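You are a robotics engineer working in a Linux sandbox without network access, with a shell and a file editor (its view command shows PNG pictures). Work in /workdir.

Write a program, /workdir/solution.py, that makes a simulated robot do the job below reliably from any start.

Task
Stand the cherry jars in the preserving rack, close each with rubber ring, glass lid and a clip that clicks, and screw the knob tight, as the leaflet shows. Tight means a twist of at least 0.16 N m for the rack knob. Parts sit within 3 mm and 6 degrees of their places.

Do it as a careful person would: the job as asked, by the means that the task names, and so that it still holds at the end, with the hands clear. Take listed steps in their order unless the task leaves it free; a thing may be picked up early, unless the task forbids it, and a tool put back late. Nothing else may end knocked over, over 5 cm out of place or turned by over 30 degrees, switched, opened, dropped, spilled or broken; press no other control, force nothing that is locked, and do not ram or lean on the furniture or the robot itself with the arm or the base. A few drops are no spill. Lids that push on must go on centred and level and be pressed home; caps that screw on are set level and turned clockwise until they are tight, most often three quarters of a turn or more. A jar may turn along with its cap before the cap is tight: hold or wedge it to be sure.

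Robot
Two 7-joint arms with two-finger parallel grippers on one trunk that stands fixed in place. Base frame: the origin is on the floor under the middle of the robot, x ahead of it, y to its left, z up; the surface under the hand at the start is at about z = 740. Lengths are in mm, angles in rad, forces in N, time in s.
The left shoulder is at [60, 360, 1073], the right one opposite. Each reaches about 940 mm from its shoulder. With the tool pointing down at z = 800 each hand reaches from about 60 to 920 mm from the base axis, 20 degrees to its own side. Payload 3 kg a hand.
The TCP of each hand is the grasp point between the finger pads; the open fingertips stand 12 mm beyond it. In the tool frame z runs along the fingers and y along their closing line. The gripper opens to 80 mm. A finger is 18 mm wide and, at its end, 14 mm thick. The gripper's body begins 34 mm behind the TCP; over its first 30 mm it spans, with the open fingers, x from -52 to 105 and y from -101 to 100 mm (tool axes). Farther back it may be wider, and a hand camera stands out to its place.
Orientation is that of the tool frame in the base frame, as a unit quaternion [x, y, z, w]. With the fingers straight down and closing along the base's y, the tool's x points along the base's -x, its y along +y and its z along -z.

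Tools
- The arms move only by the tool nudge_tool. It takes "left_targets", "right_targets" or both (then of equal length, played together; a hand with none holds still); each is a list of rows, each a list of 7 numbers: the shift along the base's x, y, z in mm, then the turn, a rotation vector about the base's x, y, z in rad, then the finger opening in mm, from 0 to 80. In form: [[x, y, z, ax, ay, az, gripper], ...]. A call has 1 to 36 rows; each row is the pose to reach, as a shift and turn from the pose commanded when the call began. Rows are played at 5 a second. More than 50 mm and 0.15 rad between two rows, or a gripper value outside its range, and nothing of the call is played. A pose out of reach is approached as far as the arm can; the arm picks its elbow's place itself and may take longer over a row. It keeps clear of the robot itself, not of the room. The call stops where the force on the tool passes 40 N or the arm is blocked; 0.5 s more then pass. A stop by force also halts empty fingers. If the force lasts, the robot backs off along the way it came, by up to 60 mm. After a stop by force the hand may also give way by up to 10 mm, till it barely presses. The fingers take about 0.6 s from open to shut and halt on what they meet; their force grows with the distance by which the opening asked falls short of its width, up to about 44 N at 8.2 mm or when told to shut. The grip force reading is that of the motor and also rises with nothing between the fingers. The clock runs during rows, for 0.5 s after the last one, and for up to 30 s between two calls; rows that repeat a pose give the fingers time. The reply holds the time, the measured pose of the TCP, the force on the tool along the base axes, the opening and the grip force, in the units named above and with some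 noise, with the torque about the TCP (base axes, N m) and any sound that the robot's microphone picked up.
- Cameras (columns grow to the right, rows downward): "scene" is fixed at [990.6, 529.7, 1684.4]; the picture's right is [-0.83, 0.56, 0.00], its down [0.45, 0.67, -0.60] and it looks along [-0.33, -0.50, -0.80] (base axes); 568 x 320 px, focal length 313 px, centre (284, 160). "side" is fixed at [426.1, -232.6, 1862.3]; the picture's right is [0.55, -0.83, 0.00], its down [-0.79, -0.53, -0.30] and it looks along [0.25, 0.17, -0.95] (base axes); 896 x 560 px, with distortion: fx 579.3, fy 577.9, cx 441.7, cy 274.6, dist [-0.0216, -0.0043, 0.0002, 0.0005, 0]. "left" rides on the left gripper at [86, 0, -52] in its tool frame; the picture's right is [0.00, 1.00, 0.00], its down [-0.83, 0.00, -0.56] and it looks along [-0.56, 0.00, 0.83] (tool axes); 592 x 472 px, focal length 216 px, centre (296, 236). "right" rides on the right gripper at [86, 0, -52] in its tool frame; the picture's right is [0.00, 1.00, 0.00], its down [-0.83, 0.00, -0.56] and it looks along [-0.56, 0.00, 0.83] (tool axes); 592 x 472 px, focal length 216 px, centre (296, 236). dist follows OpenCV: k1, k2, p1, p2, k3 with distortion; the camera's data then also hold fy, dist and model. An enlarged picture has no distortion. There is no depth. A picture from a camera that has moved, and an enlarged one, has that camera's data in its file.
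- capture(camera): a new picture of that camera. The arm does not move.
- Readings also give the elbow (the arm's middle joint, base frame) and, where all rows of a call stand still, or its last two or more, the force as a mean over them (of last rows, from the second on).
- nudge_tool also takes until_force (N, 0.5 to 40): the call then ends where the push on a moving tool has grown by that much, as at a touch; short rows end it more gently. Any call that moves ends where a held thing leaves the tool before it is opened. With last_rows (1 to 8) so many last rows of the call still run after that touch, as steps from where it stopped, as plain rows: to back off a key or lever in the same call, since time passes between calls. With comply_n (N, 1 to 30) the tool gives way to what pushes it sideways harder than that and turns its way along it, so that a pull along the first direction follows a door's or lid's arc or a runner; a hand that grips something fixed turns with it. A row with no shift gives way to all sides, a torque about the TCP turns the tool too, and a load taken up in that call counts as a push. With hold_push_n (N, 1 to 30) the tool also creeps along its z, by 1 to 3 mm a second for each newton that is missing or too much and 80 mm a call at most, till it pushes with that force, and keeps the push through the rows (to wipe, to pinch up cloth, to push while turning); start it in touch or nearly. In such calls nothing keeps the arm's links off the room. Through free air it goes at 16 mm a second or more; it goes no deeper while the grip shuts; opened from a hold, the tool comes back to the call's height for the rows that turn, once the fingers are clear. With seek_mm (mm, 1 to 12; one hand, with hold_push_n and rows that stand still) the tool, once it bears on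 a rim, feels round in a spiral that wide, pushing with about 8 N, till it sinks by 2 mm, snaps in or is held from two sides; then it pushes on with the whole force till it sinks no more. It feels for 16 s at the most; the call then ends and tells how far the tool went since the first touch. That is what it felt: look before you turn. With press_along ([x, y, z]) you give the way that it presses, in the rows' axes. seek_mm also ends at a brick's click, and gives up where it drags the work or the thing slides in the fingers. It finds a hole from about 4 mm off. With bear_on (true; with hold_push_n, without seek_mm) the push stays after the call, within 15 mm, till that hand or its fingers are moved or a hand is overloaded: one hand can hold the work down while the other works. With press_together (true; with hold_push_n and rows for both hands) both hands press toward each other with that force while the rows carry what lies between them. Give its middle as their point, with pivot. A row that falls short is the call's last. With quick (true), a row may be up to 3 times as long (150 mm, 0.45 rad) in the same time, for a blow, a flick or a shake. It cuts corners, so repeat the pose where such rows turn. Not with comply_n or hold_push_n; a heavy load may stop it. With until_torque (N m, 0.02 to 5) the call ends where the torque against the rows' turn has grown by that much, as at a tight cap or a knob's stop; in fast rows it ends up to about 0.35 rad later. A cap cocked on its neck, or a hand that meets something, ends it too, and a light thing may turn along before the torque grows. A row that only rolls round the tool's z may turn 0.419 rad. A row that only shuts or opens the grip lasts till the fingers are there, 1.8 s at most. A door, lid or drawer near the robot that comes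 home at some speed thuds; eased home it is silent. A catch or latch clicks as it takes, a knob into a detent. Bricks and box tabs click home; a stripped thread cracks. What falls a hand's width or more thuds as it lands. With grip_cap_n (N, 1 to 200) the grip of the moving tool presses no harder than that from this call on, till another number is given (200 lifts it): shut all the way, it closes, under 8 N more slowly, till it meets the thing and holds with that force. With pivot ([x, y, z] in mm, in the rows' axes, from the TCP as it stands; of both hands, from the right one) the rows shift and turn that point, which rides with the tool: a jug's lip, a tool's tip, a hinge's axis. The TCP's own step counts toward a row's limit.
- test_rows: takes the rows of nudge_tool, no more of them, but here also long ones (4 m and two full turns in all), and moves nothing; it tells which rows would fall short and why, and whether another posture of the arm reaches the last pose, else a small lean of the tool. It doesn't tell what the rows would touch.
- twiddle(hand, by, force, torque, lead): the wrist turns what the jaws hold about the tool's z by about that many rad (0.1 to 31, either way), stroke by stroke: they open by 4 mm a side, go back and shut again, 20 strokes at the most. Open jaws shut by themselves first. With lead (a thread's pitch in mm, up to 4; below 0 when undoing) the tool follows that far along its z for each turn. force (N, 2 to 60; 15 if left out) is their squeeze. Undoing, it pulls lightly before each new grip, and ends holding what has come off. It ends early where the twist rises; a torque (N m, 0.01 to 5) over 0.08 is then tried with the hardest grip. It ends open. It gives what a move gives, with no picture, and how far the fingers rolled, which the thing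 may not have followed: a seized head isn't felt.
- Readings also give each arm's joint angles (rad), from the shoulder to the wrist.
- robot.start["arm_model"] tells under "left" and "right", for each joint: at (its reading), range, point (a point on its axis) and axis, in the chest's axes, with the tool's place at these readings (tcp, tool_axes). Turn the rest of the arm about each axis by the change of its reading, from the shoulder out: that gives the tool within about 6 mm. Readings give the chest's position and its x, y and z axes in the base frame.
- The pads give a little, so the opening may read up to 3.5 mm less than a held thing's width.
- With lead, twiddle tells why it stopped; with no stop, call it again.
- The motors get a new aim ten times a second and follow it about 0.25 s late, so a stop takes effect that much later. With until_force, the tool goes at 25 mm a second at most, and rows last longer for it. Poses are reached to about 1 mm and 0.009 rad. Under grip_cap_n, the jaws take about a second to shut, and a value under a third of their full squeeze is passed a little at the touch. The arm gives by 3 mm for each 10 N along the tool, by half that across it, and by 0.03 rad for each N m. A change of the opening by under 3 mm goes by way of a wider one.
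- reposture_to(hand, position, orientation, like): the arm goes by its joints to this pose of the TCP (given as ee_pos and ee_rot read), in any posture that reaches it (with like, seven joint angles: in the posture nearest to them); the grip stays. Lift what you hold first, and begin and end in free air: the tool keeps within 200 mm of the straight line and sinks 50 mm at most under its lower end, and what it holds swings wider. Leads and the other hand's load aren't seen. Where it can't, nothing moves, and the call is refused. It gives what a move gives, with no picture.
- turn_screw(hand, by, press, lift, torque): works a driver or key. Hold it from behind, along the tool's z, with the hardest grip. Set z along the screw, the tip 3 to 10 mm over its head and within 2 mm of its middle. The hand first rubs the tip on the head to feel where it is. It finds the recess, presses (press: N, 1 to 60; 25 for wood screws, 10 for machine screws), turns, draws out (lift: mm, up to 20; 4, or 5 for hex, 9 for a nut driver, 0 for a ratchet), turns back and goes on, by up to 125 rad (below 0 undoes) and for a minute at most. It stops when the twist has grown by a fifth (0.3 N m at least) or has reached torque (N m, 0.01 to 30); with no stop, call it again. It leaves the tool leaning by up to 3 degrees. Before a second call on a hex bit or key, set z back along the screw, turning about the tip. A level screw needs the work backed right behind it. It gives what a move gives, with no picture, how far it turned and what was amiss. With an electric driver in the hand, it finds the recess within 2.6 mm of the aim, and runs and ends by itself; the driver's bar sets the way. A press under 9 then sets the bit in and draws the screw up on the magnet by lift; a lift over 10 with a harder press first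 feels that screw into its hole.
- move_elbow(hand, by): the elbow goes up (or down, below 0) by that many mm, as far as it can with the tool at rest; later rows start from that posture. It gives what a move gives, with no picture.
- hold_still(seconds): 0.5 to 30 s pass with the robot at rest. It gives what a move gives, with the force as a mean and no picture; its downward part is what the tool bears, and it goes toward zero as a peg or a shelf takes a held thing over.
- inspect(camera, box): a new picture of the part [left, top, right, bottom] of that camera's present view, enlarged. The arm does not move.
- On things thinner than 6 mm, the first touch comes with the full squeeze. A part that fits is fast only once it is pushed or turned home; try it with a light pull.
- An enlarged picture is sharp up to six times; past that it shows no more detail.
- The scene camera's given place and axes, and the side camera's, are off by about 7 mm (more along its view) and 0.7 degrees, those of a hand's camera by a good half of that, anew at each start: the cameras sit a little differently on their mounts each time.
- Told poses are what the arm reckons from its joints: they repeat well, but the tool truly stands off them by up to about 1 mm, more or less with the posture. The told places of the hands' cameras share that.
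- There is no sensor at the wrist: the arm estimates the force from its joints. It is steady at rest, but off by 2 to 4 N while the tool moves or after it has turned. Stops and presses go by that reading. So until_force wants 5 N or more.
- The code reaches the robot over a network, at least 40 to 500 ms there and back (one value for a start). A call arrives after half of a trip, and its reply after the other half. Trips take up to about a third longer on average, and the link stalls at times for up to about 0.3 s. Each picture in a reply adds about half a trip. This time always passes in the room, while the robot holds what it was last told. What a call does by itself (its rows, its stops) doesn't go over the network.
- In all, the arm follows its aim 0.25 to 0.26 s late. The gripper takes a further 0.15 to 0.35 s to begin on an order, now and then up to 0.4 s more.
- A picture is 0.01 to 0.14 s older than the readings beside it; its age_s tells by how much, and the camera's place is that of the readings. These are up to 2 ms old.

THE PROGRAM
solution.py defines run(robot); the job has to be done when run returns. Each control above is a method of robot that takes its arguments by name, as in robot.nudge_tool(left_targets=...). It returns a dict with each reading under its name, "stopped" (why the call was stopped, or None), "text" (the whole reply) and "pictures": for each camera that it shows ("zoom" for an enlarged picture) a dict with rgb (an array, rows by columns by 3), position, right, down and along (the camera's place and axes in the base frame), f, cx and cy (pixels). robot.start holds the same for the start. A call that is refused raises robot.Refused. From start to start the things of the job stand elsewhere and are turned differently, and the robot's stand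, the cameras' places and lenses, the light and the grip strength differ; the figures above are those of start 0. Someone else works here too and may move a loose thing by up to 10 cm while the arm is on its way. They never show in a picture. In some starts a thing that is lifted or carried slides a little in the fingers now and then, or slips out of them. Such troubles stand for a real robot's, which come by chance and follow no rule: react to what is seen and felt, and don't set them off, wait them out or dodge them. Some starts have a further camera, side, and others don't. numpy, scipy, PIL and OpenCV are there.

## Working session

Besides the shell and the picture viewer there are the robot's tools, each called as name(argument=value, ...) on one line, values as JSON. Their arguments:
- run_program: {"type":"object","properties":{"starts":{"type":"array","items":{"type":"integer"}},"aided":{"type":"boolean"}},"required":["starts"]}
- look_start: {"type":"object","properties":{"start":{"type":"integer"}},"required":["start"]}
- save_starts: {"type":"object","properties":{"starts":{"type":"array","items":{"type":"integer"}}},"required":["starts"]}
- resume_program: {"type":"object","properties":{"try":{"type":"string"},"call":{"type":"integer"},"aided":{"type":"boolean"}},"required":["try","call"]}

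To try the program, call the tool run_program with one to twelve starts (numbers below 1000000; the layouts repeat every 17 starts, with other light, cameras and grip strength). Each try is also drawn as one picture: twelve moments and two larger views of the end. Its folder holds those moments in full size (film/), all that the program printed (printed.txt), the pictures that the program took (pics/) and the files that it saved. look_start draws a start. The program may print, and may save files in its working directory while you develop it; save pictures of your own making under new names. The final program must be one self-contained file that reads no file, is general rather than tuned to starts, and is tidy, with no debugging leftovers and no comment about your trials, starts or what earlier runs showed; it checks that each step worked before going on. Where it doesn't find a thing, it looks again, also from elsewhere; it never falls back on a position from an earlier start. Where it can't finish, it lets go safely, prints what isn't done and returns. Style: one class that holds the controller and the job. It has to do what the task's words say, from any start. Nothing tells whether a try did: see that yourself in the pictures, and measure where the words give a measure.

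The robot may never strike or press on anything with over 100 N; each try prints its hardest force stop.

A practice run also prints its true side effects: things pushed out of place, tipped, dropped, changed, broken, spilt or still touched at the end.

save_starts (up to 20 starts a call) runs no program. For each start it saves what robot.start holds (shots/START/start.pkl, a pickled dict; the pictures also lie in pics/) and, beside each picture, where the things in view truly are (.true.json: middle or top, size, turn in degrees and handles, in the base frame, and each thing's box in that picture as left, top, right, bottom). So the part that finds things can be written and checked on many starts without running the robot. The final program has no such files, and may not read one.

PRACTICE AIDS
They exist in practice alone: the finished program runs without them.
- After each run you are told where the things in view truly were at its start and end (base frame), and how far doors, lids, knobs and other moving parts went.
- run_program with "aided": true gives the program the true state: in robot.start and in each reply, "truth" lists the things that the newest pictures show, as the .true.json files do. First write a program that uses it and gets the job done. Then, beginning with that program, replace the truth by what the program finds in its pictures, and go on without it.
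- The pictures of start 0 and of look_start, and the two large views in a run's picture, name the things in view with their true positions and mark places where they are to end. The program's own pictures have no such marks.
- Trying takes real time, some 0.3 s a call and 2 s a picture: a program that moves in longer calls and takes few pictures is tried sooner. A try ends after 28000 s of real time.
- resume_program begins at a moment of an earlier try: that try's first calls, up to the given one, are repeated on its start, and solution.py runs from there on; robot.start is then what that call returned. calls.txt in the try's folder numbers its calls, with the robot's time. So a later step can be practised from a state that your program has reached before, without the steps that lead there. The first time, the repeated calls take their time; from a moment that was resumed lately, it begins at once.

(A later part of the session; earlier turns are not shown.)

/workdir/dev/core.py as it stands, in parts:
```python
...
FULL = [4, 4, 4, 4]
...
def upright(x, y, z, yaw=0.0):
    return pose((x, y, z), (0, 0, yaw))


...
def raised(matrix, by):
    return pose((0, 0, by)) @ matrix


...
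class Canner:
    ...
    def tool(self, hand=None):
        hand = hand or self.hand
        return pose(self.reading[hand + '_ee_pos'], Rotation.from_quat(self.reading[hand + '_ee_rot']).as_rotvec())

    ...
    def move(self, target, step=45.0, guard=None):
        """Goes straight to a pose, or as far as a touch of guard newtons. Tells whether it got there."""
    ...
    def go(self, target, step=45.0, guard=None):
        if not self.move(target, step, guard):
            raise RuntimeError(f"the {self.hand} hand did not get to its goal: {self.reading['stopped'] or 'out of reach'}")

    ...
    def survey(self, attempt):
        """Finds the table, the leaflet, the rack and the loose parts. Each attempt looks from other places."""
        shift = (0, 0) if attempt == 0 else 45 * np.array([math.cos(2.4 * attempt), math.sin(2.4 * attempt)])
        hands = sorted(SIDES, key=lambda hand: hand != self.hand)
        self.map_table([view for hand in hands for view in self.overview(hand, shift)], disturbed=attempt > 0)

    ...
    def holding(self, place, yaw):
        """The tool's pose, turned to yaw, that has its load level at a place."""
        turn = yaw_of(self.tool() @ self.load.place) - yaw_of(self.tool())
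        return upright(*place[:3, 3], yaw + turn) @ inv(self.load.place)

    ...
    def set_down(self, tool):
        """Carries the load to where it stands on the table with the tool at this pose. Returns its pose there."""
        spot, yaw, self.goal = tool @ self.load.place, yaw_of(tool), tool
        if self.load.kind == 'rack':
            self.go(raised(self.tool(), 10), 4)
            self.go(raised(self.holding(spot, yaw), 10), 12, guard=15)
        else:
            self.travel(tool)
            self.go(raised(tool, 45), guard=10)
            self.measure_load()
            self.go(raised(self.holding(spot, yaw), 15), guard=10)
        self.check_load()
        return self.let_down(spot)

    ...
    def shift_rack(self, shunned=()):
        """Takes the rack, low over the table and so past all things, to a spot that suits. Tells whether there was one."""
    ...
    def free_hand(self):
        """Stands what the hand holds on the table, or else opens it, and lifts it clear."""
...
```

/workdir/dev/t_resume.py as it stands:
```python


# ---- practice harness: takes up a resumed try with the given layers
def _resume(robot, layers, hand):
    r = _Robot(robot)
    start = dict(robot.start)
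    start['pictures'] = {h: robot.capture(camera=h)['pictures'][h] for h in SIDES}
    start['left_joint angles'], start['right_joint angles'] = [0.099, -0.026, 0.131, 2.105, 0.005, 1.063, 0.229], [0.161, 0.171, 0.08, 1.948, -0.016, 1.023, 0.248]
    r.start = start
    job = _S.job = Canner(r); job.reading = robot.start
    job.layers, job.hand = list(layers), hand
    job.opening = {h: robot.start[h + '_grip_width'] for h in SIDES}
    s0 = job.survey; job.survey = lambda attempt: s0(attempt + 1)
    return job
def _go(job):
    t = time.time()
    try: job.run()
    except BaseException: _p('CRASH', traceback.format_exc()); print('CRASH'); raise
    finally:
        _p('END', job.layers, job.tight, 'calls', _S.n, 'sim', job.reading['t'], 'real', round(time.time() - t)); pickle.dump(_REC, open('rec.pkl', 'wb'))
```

```bash
cd /workdir/runs; ls | tail -20; grep -n -A22 "^set_down" 026_start98/log.txt | cut -c1-200 | grep -v "fit " | tail -90
```

```text
023_start22
023_start23
023_start26
023_start28
023_start30
023_start33
024_start26
025_start119
025_start137
025_start24
025_start25
025_start27
025_start29
025_start31
025_start32
025_start84
025_start94
025_start96
025_start98
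026_start98
376-SETBACK 135 the ring is not where it was seen
377-free_hand
378-    136 nudge 736.5 r [649.6, -119.1, 927.1] F [-2.5, 0.5, -0.1] w 69.9 0.2 J0.0 
379-survey 5
380-    137 nudge 739.5 r [577.5, -454.2, 1150.3] F [-1.5, -2.9, -2.0] w 69.9 0.1 J0.0 
381-    139 nudge 741.7 r [717.5, -254.2, 1149.8] F [0.1, -3.2, -2.1] w 69.9 0.1 J0.1 
382-    141 nudge 743.9 r [558.7, -64.1, 1150.4] F [0.2, -1.7, -1.5] w 69.9 0.0 J0.2 
383-    143 nudge 747.3 r [449.5, -560.1, 1149.2] F [-0.7, -0.3, -2.3] w 69.9 0.2 J0.3 
384-    144 nudge 749.2 l [578.0, 405.2, 1150.6] F [-2.3, 0.4, 4.3] w 63.8 0.0 J0.8 
385-    146 nudge 751.5 l [718.0, 206.3, 1149.6] F [-0.3, 0.4, 4.0] w 63.8 0.0 J0.7 
386-    148 nudge 753.7 l [557.9, 15.7, 1150.3] F [-1.0, 1.9, 4.6] w 63.8 0.1 J0.9 
--
553:set_down [ 648.7 -110.7  752.8] y20.0 t0.2
554-    235 nudge 958.8 r [751.0, -218.5, 927.3] F [0.4, -0.8, -2.2] w 54.8 16.9 J0.1 
555-    236 nudge 960.6 r [648.4, -110.7, 927.7] F [0.1, 0.0, -1.3] w 54.8 16.9 J0.3 
556-    237 nudge 966.5 r [648.9, -110.6, 797.9] F [1.0, -2.2, -0.8] w 54.8 17.1 J0.3 
557-measure_load
559-    239 nudge 970.1 r [649.3, -109.9, 768.4] F [0.0, 0.4, 0.5] w 54.8 17.6 J0.3 
560-    240 nudge 973.0 r [650.1, -110.6, 753.0] F [-0.9, 1.1, -0.2] w 54.8 17.1 J0.3 stopped in row 11 (right hand): the force on the tool changed by as much as was asked; the commanded pose now lies
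561-    241 nudge 974.3 r [650.0, -110.6, 753.0] F [-0.9, 1.1, 0.0] w 65.0 0.0 J0.3 
562-    242 nudge 976.3 r [649.5, -110.8, 927.7] F [-0.3, 1.1, -0.5] w 65.0 0.0 J0.2 
563-pick left lid [ 649.8 -110.5  740. ] y0.0 t0.0 [ 649.8 -110.5  753.5] y-40.0 t0.0
564-    243 nudge 979.8 r [450.4, -560.2, 1149.4] F [-1.0, 0.6, -1.7] w 65.0 0.0 J0.2 
565-    244 nudge 984.1 l [649.4, -110.9, 927.0] F [-1.5, 1.0, -0.1] w 69.9 0.0 J0.4 
566-    245 nudge 990.8 l [649.8, -110.7, 777.8] F [1.3, -0.3, 1.3] w 69.9 0.0 J0.5 
568-take lid [ 648.9 -110.8  739.6] y0.0 t0.0 [ 648.9 -110.8  753.1] y-40.0 t0.0
569-    247 nudge 992.3 l [649.1, -111.3, 778.1] F [0.5, 0.9, 1.6] w 69.9 0.1 J0.5 
570-    248 nudge 993.2 l [648.8, -110.4, 767.5] F [-0.2, 0.0, 0.0] w 69.9 0.0 J0.5 
571-    249 nudge 996.0 l [648.7, -110.6, 753.3] F [0.2, -0.6, 0.6] w 69.9 0.1 J0.5 
572-    250 nudge 998.1 l [648.7, -110.6, 753.3] F [0.2, -1.2, 1.2] w 54.8 17.5 J0.5 
573-put_on lid 0
574-    251 nudge 1000.1 l [648.8, -110.6, 929.3] F [-0.1, -0.8, 0.5] w 54.8 18.3 J0.4 
575-    252 nudge 1002.6 l [714.2, 133.1, 928.5] F [-1.0, -0.9, 1.4] w 54.8 18.1 J0.4 
--
665:set_down [529.4 -10.3 784.4] y-20.0 t0.3
666-    321 nudge 1134.2 l [502.0, 38.8, 959.7] F [0.8, 0.7, -1.1] w 11.6 40.9 J0.3 
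667-    322 nudge 1135.4 l [529.1, -10.7, 959.4] F [0.7, 0.9, -3.3] w 11.6 40.6 J0.3 
668-    323 nudge 1141.4 l [529.2, -10.4, 829.6] F [-0.4, 0.3, 2.2] w 11.6 41.1 J0.3 
669-measure_load
671-    325 nudge 1143.6 l [529.7, -10.5, 799.2] F [-1.3, 0.2, 1.4] w 11.6 41.3 J0.4 
672-    326 nudge 1146.2 l [529.3, -10.8, 783.1] F [1.0, 0.7, -0.8] w 11.6 41.3 J0.4 stopped in row 10 (left hand): the force on the tool changed by as much as was asked; the commanded pose now lies o
673-    327 nudge 1147.6 l [529.3, -10.7, 783.2] F [1.3, 0.7, -0.6] w 21.5 0.0 J0.4 
674-    328 nudge 1149.4 l [529.2, -10.7, 927.6] F [1.2, -1.6, -3.4] w 21.5 0.0 J0.3 
675-pick right clip [529.2 -10.7 740. ] y160.2 t0.0 [529.2 -10.7 784.5] y70.2 t0.0
676-    329 nudge 1152.9 l [449.7, 560.1, 1149.6] F [1.2, 0.0, -0.8] w 21.5 0.1 J0.3 
677-    330 nudge 1157.0 r [529.0, -10.2, 926.7] F [-1.2, 3.7, -1.2] w 27.8 0.1 J0.2 
678-    331 nudge 1162.5 r [529.2, -10.6, 807.7] F [-0.3, -0.8, 3.0] w 27.8 0.0 J0.3 
680-take clip [528.7  -9.7 739.8] y160.0 t0.0 [528.7  -9.7 784.3] y70.0 t0.0
681-    333 nudge 1164.9 r [528.9, -10.0, 808.0] F [-0.4, -1.0, 2.2] w 27.8 0.1 J0.3 
682-    334 nudge 1165.8 r [528.9, -9.6, 798.1] F [0.1, -0.3, 2.3] w 27.8 0.1 J0.3 
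683-    335 nudge 1168.6 r [528.7, -9.8, 784.7] F [0.2, 0.5, 0.3] w 27.8 0.0 J0.3 
684-    336 nudge 1170.0 r [528.0, -9.2, 784.9] F [0.6, 0.5, 0.0] w 14.8 41.0 J0.3 
685-put_on clip 2
686-    337 nudge 1171.9 r [528.2, -9.7, 960.3] F [-0.5, 0.8, -1.2] w 14.8 40.7 J0.2 
687-    338 nudge 1174.7 r [621.6, 42.2, 959.7] F [-0.7, -3.8, -1.8] w 14.8 40.9 J0.6 
--
707:set_down [ 769.2 -130.6  770.9] y20.0 t0.3
708-    354 nudge 1206.0 r [789.0, -129.6, 946.1] F [-0.2, -0.1, -0.2] w 32.5 27.0 J0.3 
709-    355 nudge 1207.5 r [769.5, -130.4, 946.2] F [-0.3, 0.9, -0.5] w 32.5 27.8 J0.3 
710-    356 nudge 1213.5 r [769.5, -130.6, 815.5] F [0.4, -0.1, 1.1] w 32.5 27.5 J0.3 
711-measure_load
713-    358 nudge 1216.0 r [769.4, -130.4, 785.8] F [0.9, -0.3, -0.7] w 32.5 27.9 J0.3 
714-    359 nudge 1218.9 r [769.6, -130.1, 770.6] F [-0.7, 1.0, 0.0] w 32.5 26.9 J0.3 stopped in row 11 (right hand): the force on the tool changed by as much as was asked; the commanded pose now lies
715-    360 nudge 1220.6 r [769.6, -130.1, 770.6] F [-0.7, 1.1, -0.1] w 42.3 0.1 J0.3 
716-    361 nudge 1222.5 r [769.3, -130.2, 926.9] F [-0.8, -0.7, 0.0] w 42.3 0.0 J0.2 
717-shift_rack
718-pick right rack [668.6  87.9 740.3] y-1.3 t0.0 [668.6  87.9 864.3] y40.0 t0.0
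719-    362 nudge 1224.8 r [668.5, 88.1, 926.7] F [-1.9, 0.0, 0.0] w 40.3 0.1 J0.4 
720-    363 nudge 1226.2 r [668.6, 87.9, 913.9] F [0.3, 0.2, 0.0] w 40.3 0.1 J0.4 
722-take rack [669.6  89.1 739.2] y-1.9 t0.0 [669.6  89.1 863.2] y40.0 t0.0
723-    365 nudge 1228.9 r [669.2, 88.6, 911.7] F [0.2, 0.7, 0.4] w 40.3 0.1 J0.4 
724-    366 nudge 1229.8 r [670.1, 89.1, 902.9] F [1.0, 1.6, 0.1] w 40.3 0.1 J0.4 
725-    367 nudge 1232.6 r [669.7, 88.8, 862.7] F [-0.4, 0.1, 0.7] w 40.3 0.1 J0.4 
726-    368 nudge 1234.0 r [669.4, 89.2, 862.8] F [-0.2, 0.3, 0.3] w 9.6 41.0 J0.4 
727:set_down [588.9  69.5 863.6] y40.5 t0.3
728-    369 nudge 1235.3 r [668.6, 88.4, 862.8] F [2.3, 1.7, -15.6] w 9.6 41.6 J0.4 
729-    370 nudge 1237.6 r [636.3, 81.2, 873.2] F [-0.9, -1.7, -25.3] w 9.6 41.0 J0.4 stopped in row 4 (right hand): the force on the tool changed by as much as was asked; the commanded pose now lies 
730-SETBACK 370 the right hand did not get to its goal: stopped in row 4 (right hand): the force on the tool changed by as much as was asked; the commanded pose now lies on the row's line, as far alon
731-free_hand
732-    371 nudge 1240.2 r [636.1, 81.0, 863.3] F [0.9, 1.3, -15.0] w 9.6 40.8 J0.4 
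733-    372 nudge 1242.6 r [635.9, 80.7, 863.5] F [0.0, 1.2, 0.2] w 39.7 0.1 J0.4 
734-    373 nudge 1243.9 r [635.9, 81.3, 924.5] F [-0.1, 0.7, -0.5] w 39.7 0.0 J0.4 
735-survey 6
736-    374 nudge 1247.2 r [528.6, -386.7, 1148.7] F [0.9, -1.8, -1.7] w 39.7 0.0 J0.2 
737-    376 nudge 1249.5 r [668.3, -186.3, 1148.5] F [1.1, -1.0, 0.0] w 39.7 0.1 J0.2 
738-    378 nudge 1251.6 r [508.2, 3.5, 1150.2] F [1.2, -0.7, -0.8] w 39.7 0.0 J0.3 
739-    380 nudge 1255.4 r [450.0, -560.3, 1150.0] F [0.0, -0.6, -0.6] w 39.7 0.1 J0.5 
740-    381 nudge 1256.9 l [528.5, 472.9, 1150.0] F [1.2, -0.8, -1.1] w 21.5 0.0 J0.3 
741-    383 nudge 1259.1 l [668.0, 273.8, 1149.9] F [1.0, -1.1, -1.3] w 21.5 0.1 J0.3 
742-    385 nudge 1261.2 l [508.4, 83.3, 1149.9] F [1.2, 0.0, -3.0] w 21.5 0.1 J0.3 
```

```bash
cd /workdir/runs; wc -l 026_start98/calls.txt; grep -n "1222.5\|1220.6\|1224.8" 026_start98/calls.txt | cut -c1-160; cd /workdir/dev
python3 - <<'E'
s=open('job.py').read()
old="""            self.go(raised(self.tool(), 10), 4)
            self.go(raised(self.holding(spot, yaw), 10), 12, guard=15)
"""
new="""            lifted = raised(self.tool(), 10)
            for _ in range(2):        # the arm sags under the weight; the second lift makes up for that
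                self.move(lifted, 4)
            self.go(raised(self.holding(spot, yaw), 10), 12, guard=15)
"""
assert old in s
open('job.py','w').write(s.replace(old,new))
E
cat head.py job.py > core.py; cp core.py core_v8.py; python3 -c "import core"
```

```text
565 026_start98/calls.txt
514:514 1220.6 s nudge_tool
515:515 1222.5 s nudge_tool
516:516 1224.8 s nudge_tool
```

```bash
cd /workdir/dev; (cat core.py hooks.py t_resume.py; cat <<'E'
def run(robot):
    job = _resume(robot, FULL, 'right')
    job.free_hand(); job.survey(0)
    try: print('shifted', job.shift_rack([upright(740, 110, 740)]))
    except RuntimeError as e: print('error', e)
    _go(job)
E
) > ../solution.py; python3 -c "import ast;ast.parse(open('../solution.py').read())"
```

```text
(no output)
```

resume_program(try="026_start98", call=515)

```text
start 98: the program ran to its end; ended at 1562 s after 76 calls; force stops 0; side effects: none; picture: runs/027_start98/film.png
truly, at the start (base frame, mm): preserving rack middle [673.0, -14.0, 813.0], turned -92.0 degrees; small cherry jar middle [749.0, 201.0, 780.0], turned -64.0 degrees; rubber jar ring middle [547.0, -203.0, 757.0], turned -16.0 degrees; glass jar lid middle [660.0, -275.0, 746.0], turned 63.0 degrees; small cherry jar middle [701.0, 321.0, 780.0], turned 150.0 degrees; rubber jar ring middle [539.0, -276.0, 757.0], turned 4.0 degrees; glass jar lid middle [751.0, -218.0, 746.0], turned -66.0 degrees; small cherry jar middle [653.0, 151.0, 780.0], turned -53.0 degrees; rubber jar ring middle [532.0, -351.0, 757.0], turned -1.0 degrees; glass jar lid middle [649.0, -166.0, 746.0], turned -91.0 degrees; small cherry jar middle [543.0, 189.0, 780.0], turned 91.0 degrees; rubber jar ring middle [524.0, -427.0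, 757.0], turned -21.0 degrees; glass jar lid middle [787.0, -399.0, 746.0], turned 14.0 degrees; spring clip middle [584.0, 318.0, 761.0], turned 14.0 degrees; spring clip middle [500.0, 114.0, 761.0], turned 46.0 degrees; spring clip middle [501.0, 39.0, 761.0], turned 170.0 degrees
truly, at the end (base frame, mm): preserving rack middle [570.0, -9.0, 813.0], turned -95.0 degrees; small cherry jar middle [612.0, -59.0, 784.0], turned -139.0 degrees; rubber jar ring middle [532.0, 38.0, 817.0], turned -40.0 degrees; glass jar lid middle [529.0, 41.0, 825.0], turned 47.0 degrees; small cherry jar middle [620.0, 32.0, 784.0], turned 154.0 degrees; rubber jar ring middle [617.0, -57.0, 817.0], turned 22.0 degrees; glass jar lid middle [620.0, 32.0, 825.0], turned -30.0 degrees; small cherry jar middle [529.0, 41.0, 784.0], turned -39.0 degrees; rubber jar ring middle [523.0, -53.0, 817.0], turned -44.0 degrees; glass jar lid middle [612.0, -60.0, 825.0], turned -115.0 degrees; small cherry jar middle [520.0, -50.0, 784.0], turned 66.0 degrees; rubber jar ring middle [617.0, 35.0, 817.0], turned 140.0 degrees; glass jar lid middle [521.0, -51.0, 825.0], turned 6.0 degrees; spring clip middle [612.0, -59.0, 826.0], turned 85.0 degrees; spring clip middle [529.0, 41.0, 826.0], turned 85.0 degrees; spring clip middle [520.0, -50.0, 826.0], turned 85.0 degrees
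shifted True
```

```bash
cd /workdir/runs; grep -A12 "^take rack" 027_start98/log.txt | cut -c1-190; grep -c SETBACK 027_start98/log.txt; tail -2 027_start98/log.txt | cut -c1-160
```

```text
take rack [669.4  89.4 739.3] y-1.7 t0.0 [669.4  89.4 863.3] y40.0 t0.0
    26 nudge 1278.4 r [669.7, 89.6, 912.7] F [-0.5, -0.3, 0.5] w 39.7 0.1 J0.6 
    27 nudge 1279.3 r [669.5, 89.7, 902.1] F [-0.5, -0.2, 1.1] w 39.7 0.0 J0.6 
    28 nudge 1282.1 r [669.6, 90.0, 863.2] F [0.5, -0.3, -0.8] w 39.7 0.1 J0.6 
    29 nudge 1283.5 r [670.0, 89.6, 863.4] F [0.4, 0.0, -1.1] w 9.6 40.9 J0.6 
set_down [570.3  -8.1 864.1] y39.9 t0.2
    30 nudge 1284.9 r [669.3, 88.7, 863.4] F [1.2, -0.8, -24.6] w 9.6 40.7 J0.6 
    31 nudge 1287.0 r [671.0, 90.5, 882.9] F [-1.0, 0.0, -24.8] w 9.6 40.7 J0.6 
    32 nudge 1294.2 r [570.8, -8.0, 875.2] F [2.0, -0.6, -25.6] w 9.6 41.0 J0.6 
    33 nudge 1296.8 r [570.8, -7.8, 863.8] F [-4.8, -2.2, -11.5] w 9.6 40.6 J0.6 
    34 nudge 1299.9 r [570.6, -8.3, 862.7] F [-0.7, -0.1, 0.4] w 39.7 0.1 J0.6 
    35 nudge 1301.3 r [569.9, -8.5, 920.5] F [-1.4, -0.7, 0.2] w 39.7 0.0 J0.5 
    36 nudge 1302.2 r [569.9, -8.4, 926.5] F [-0.8, -0.3, -0.5] w 39.7 0.1 J0.5 
0
    74 nudge 1562.3 l [450.0, 560.2, 1150.1] F [-0.8, 0.1, -1.3] w 70.2 0.1 J0.7 
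END [4, 4, 4, 4] True calls 74 sim 1562.3 real 445
```

View /workdir/runs/027_start98/film.png

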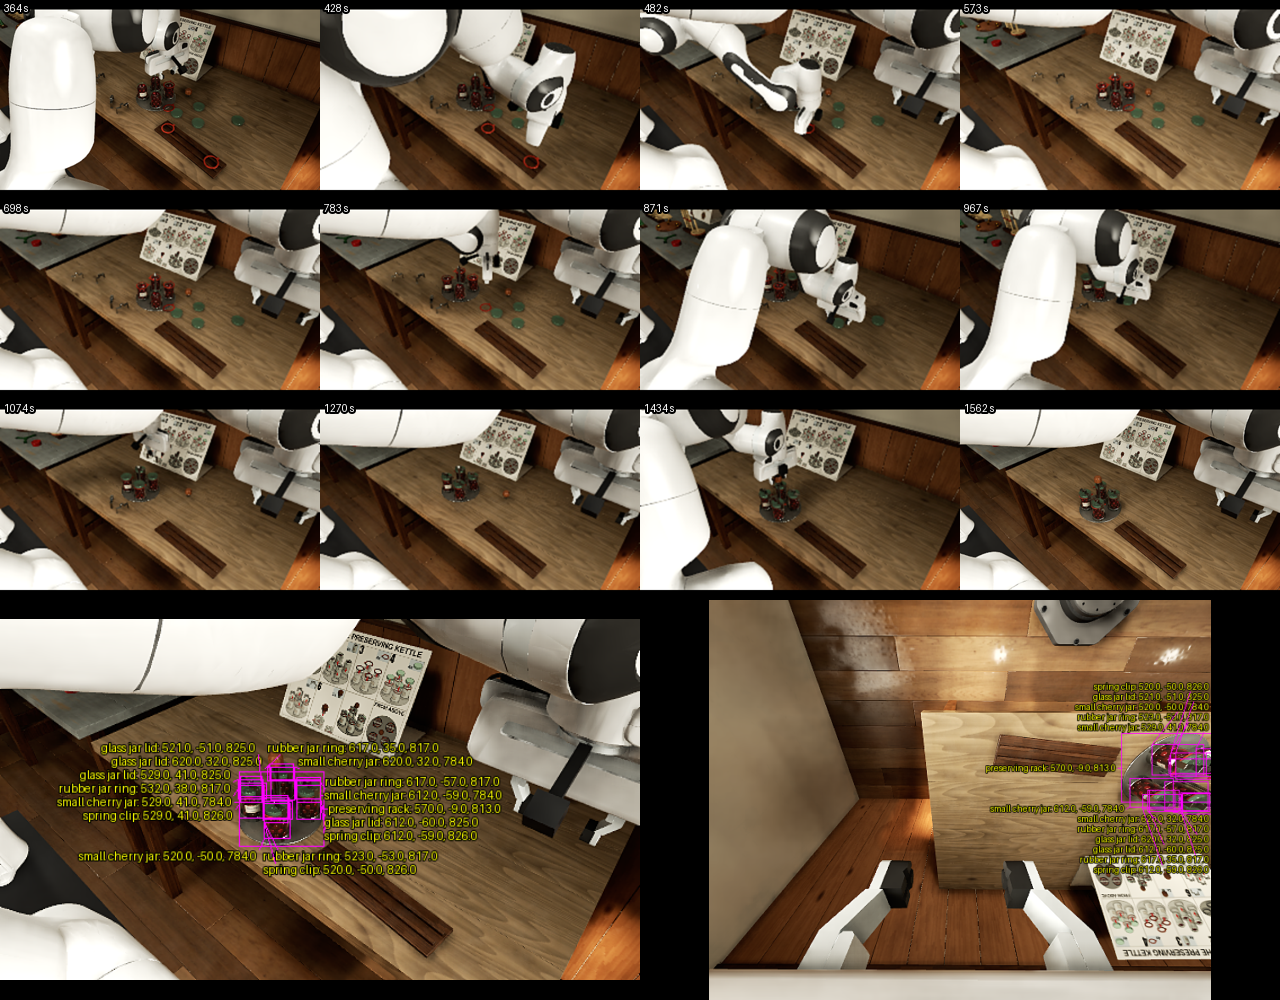

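```bash
cd /workdir/dev; cp core.py ../solution.py; cmp core.py core_v8.py && grep -n "open(\|pickle\|_LOG\|truth" ../solution.py; for s in 87 88 89 90 91 92 93 95 99 101 136 154; do ls -d ../runs/*_start$s 2>/dev/null; done
```

```text
(no output)
```

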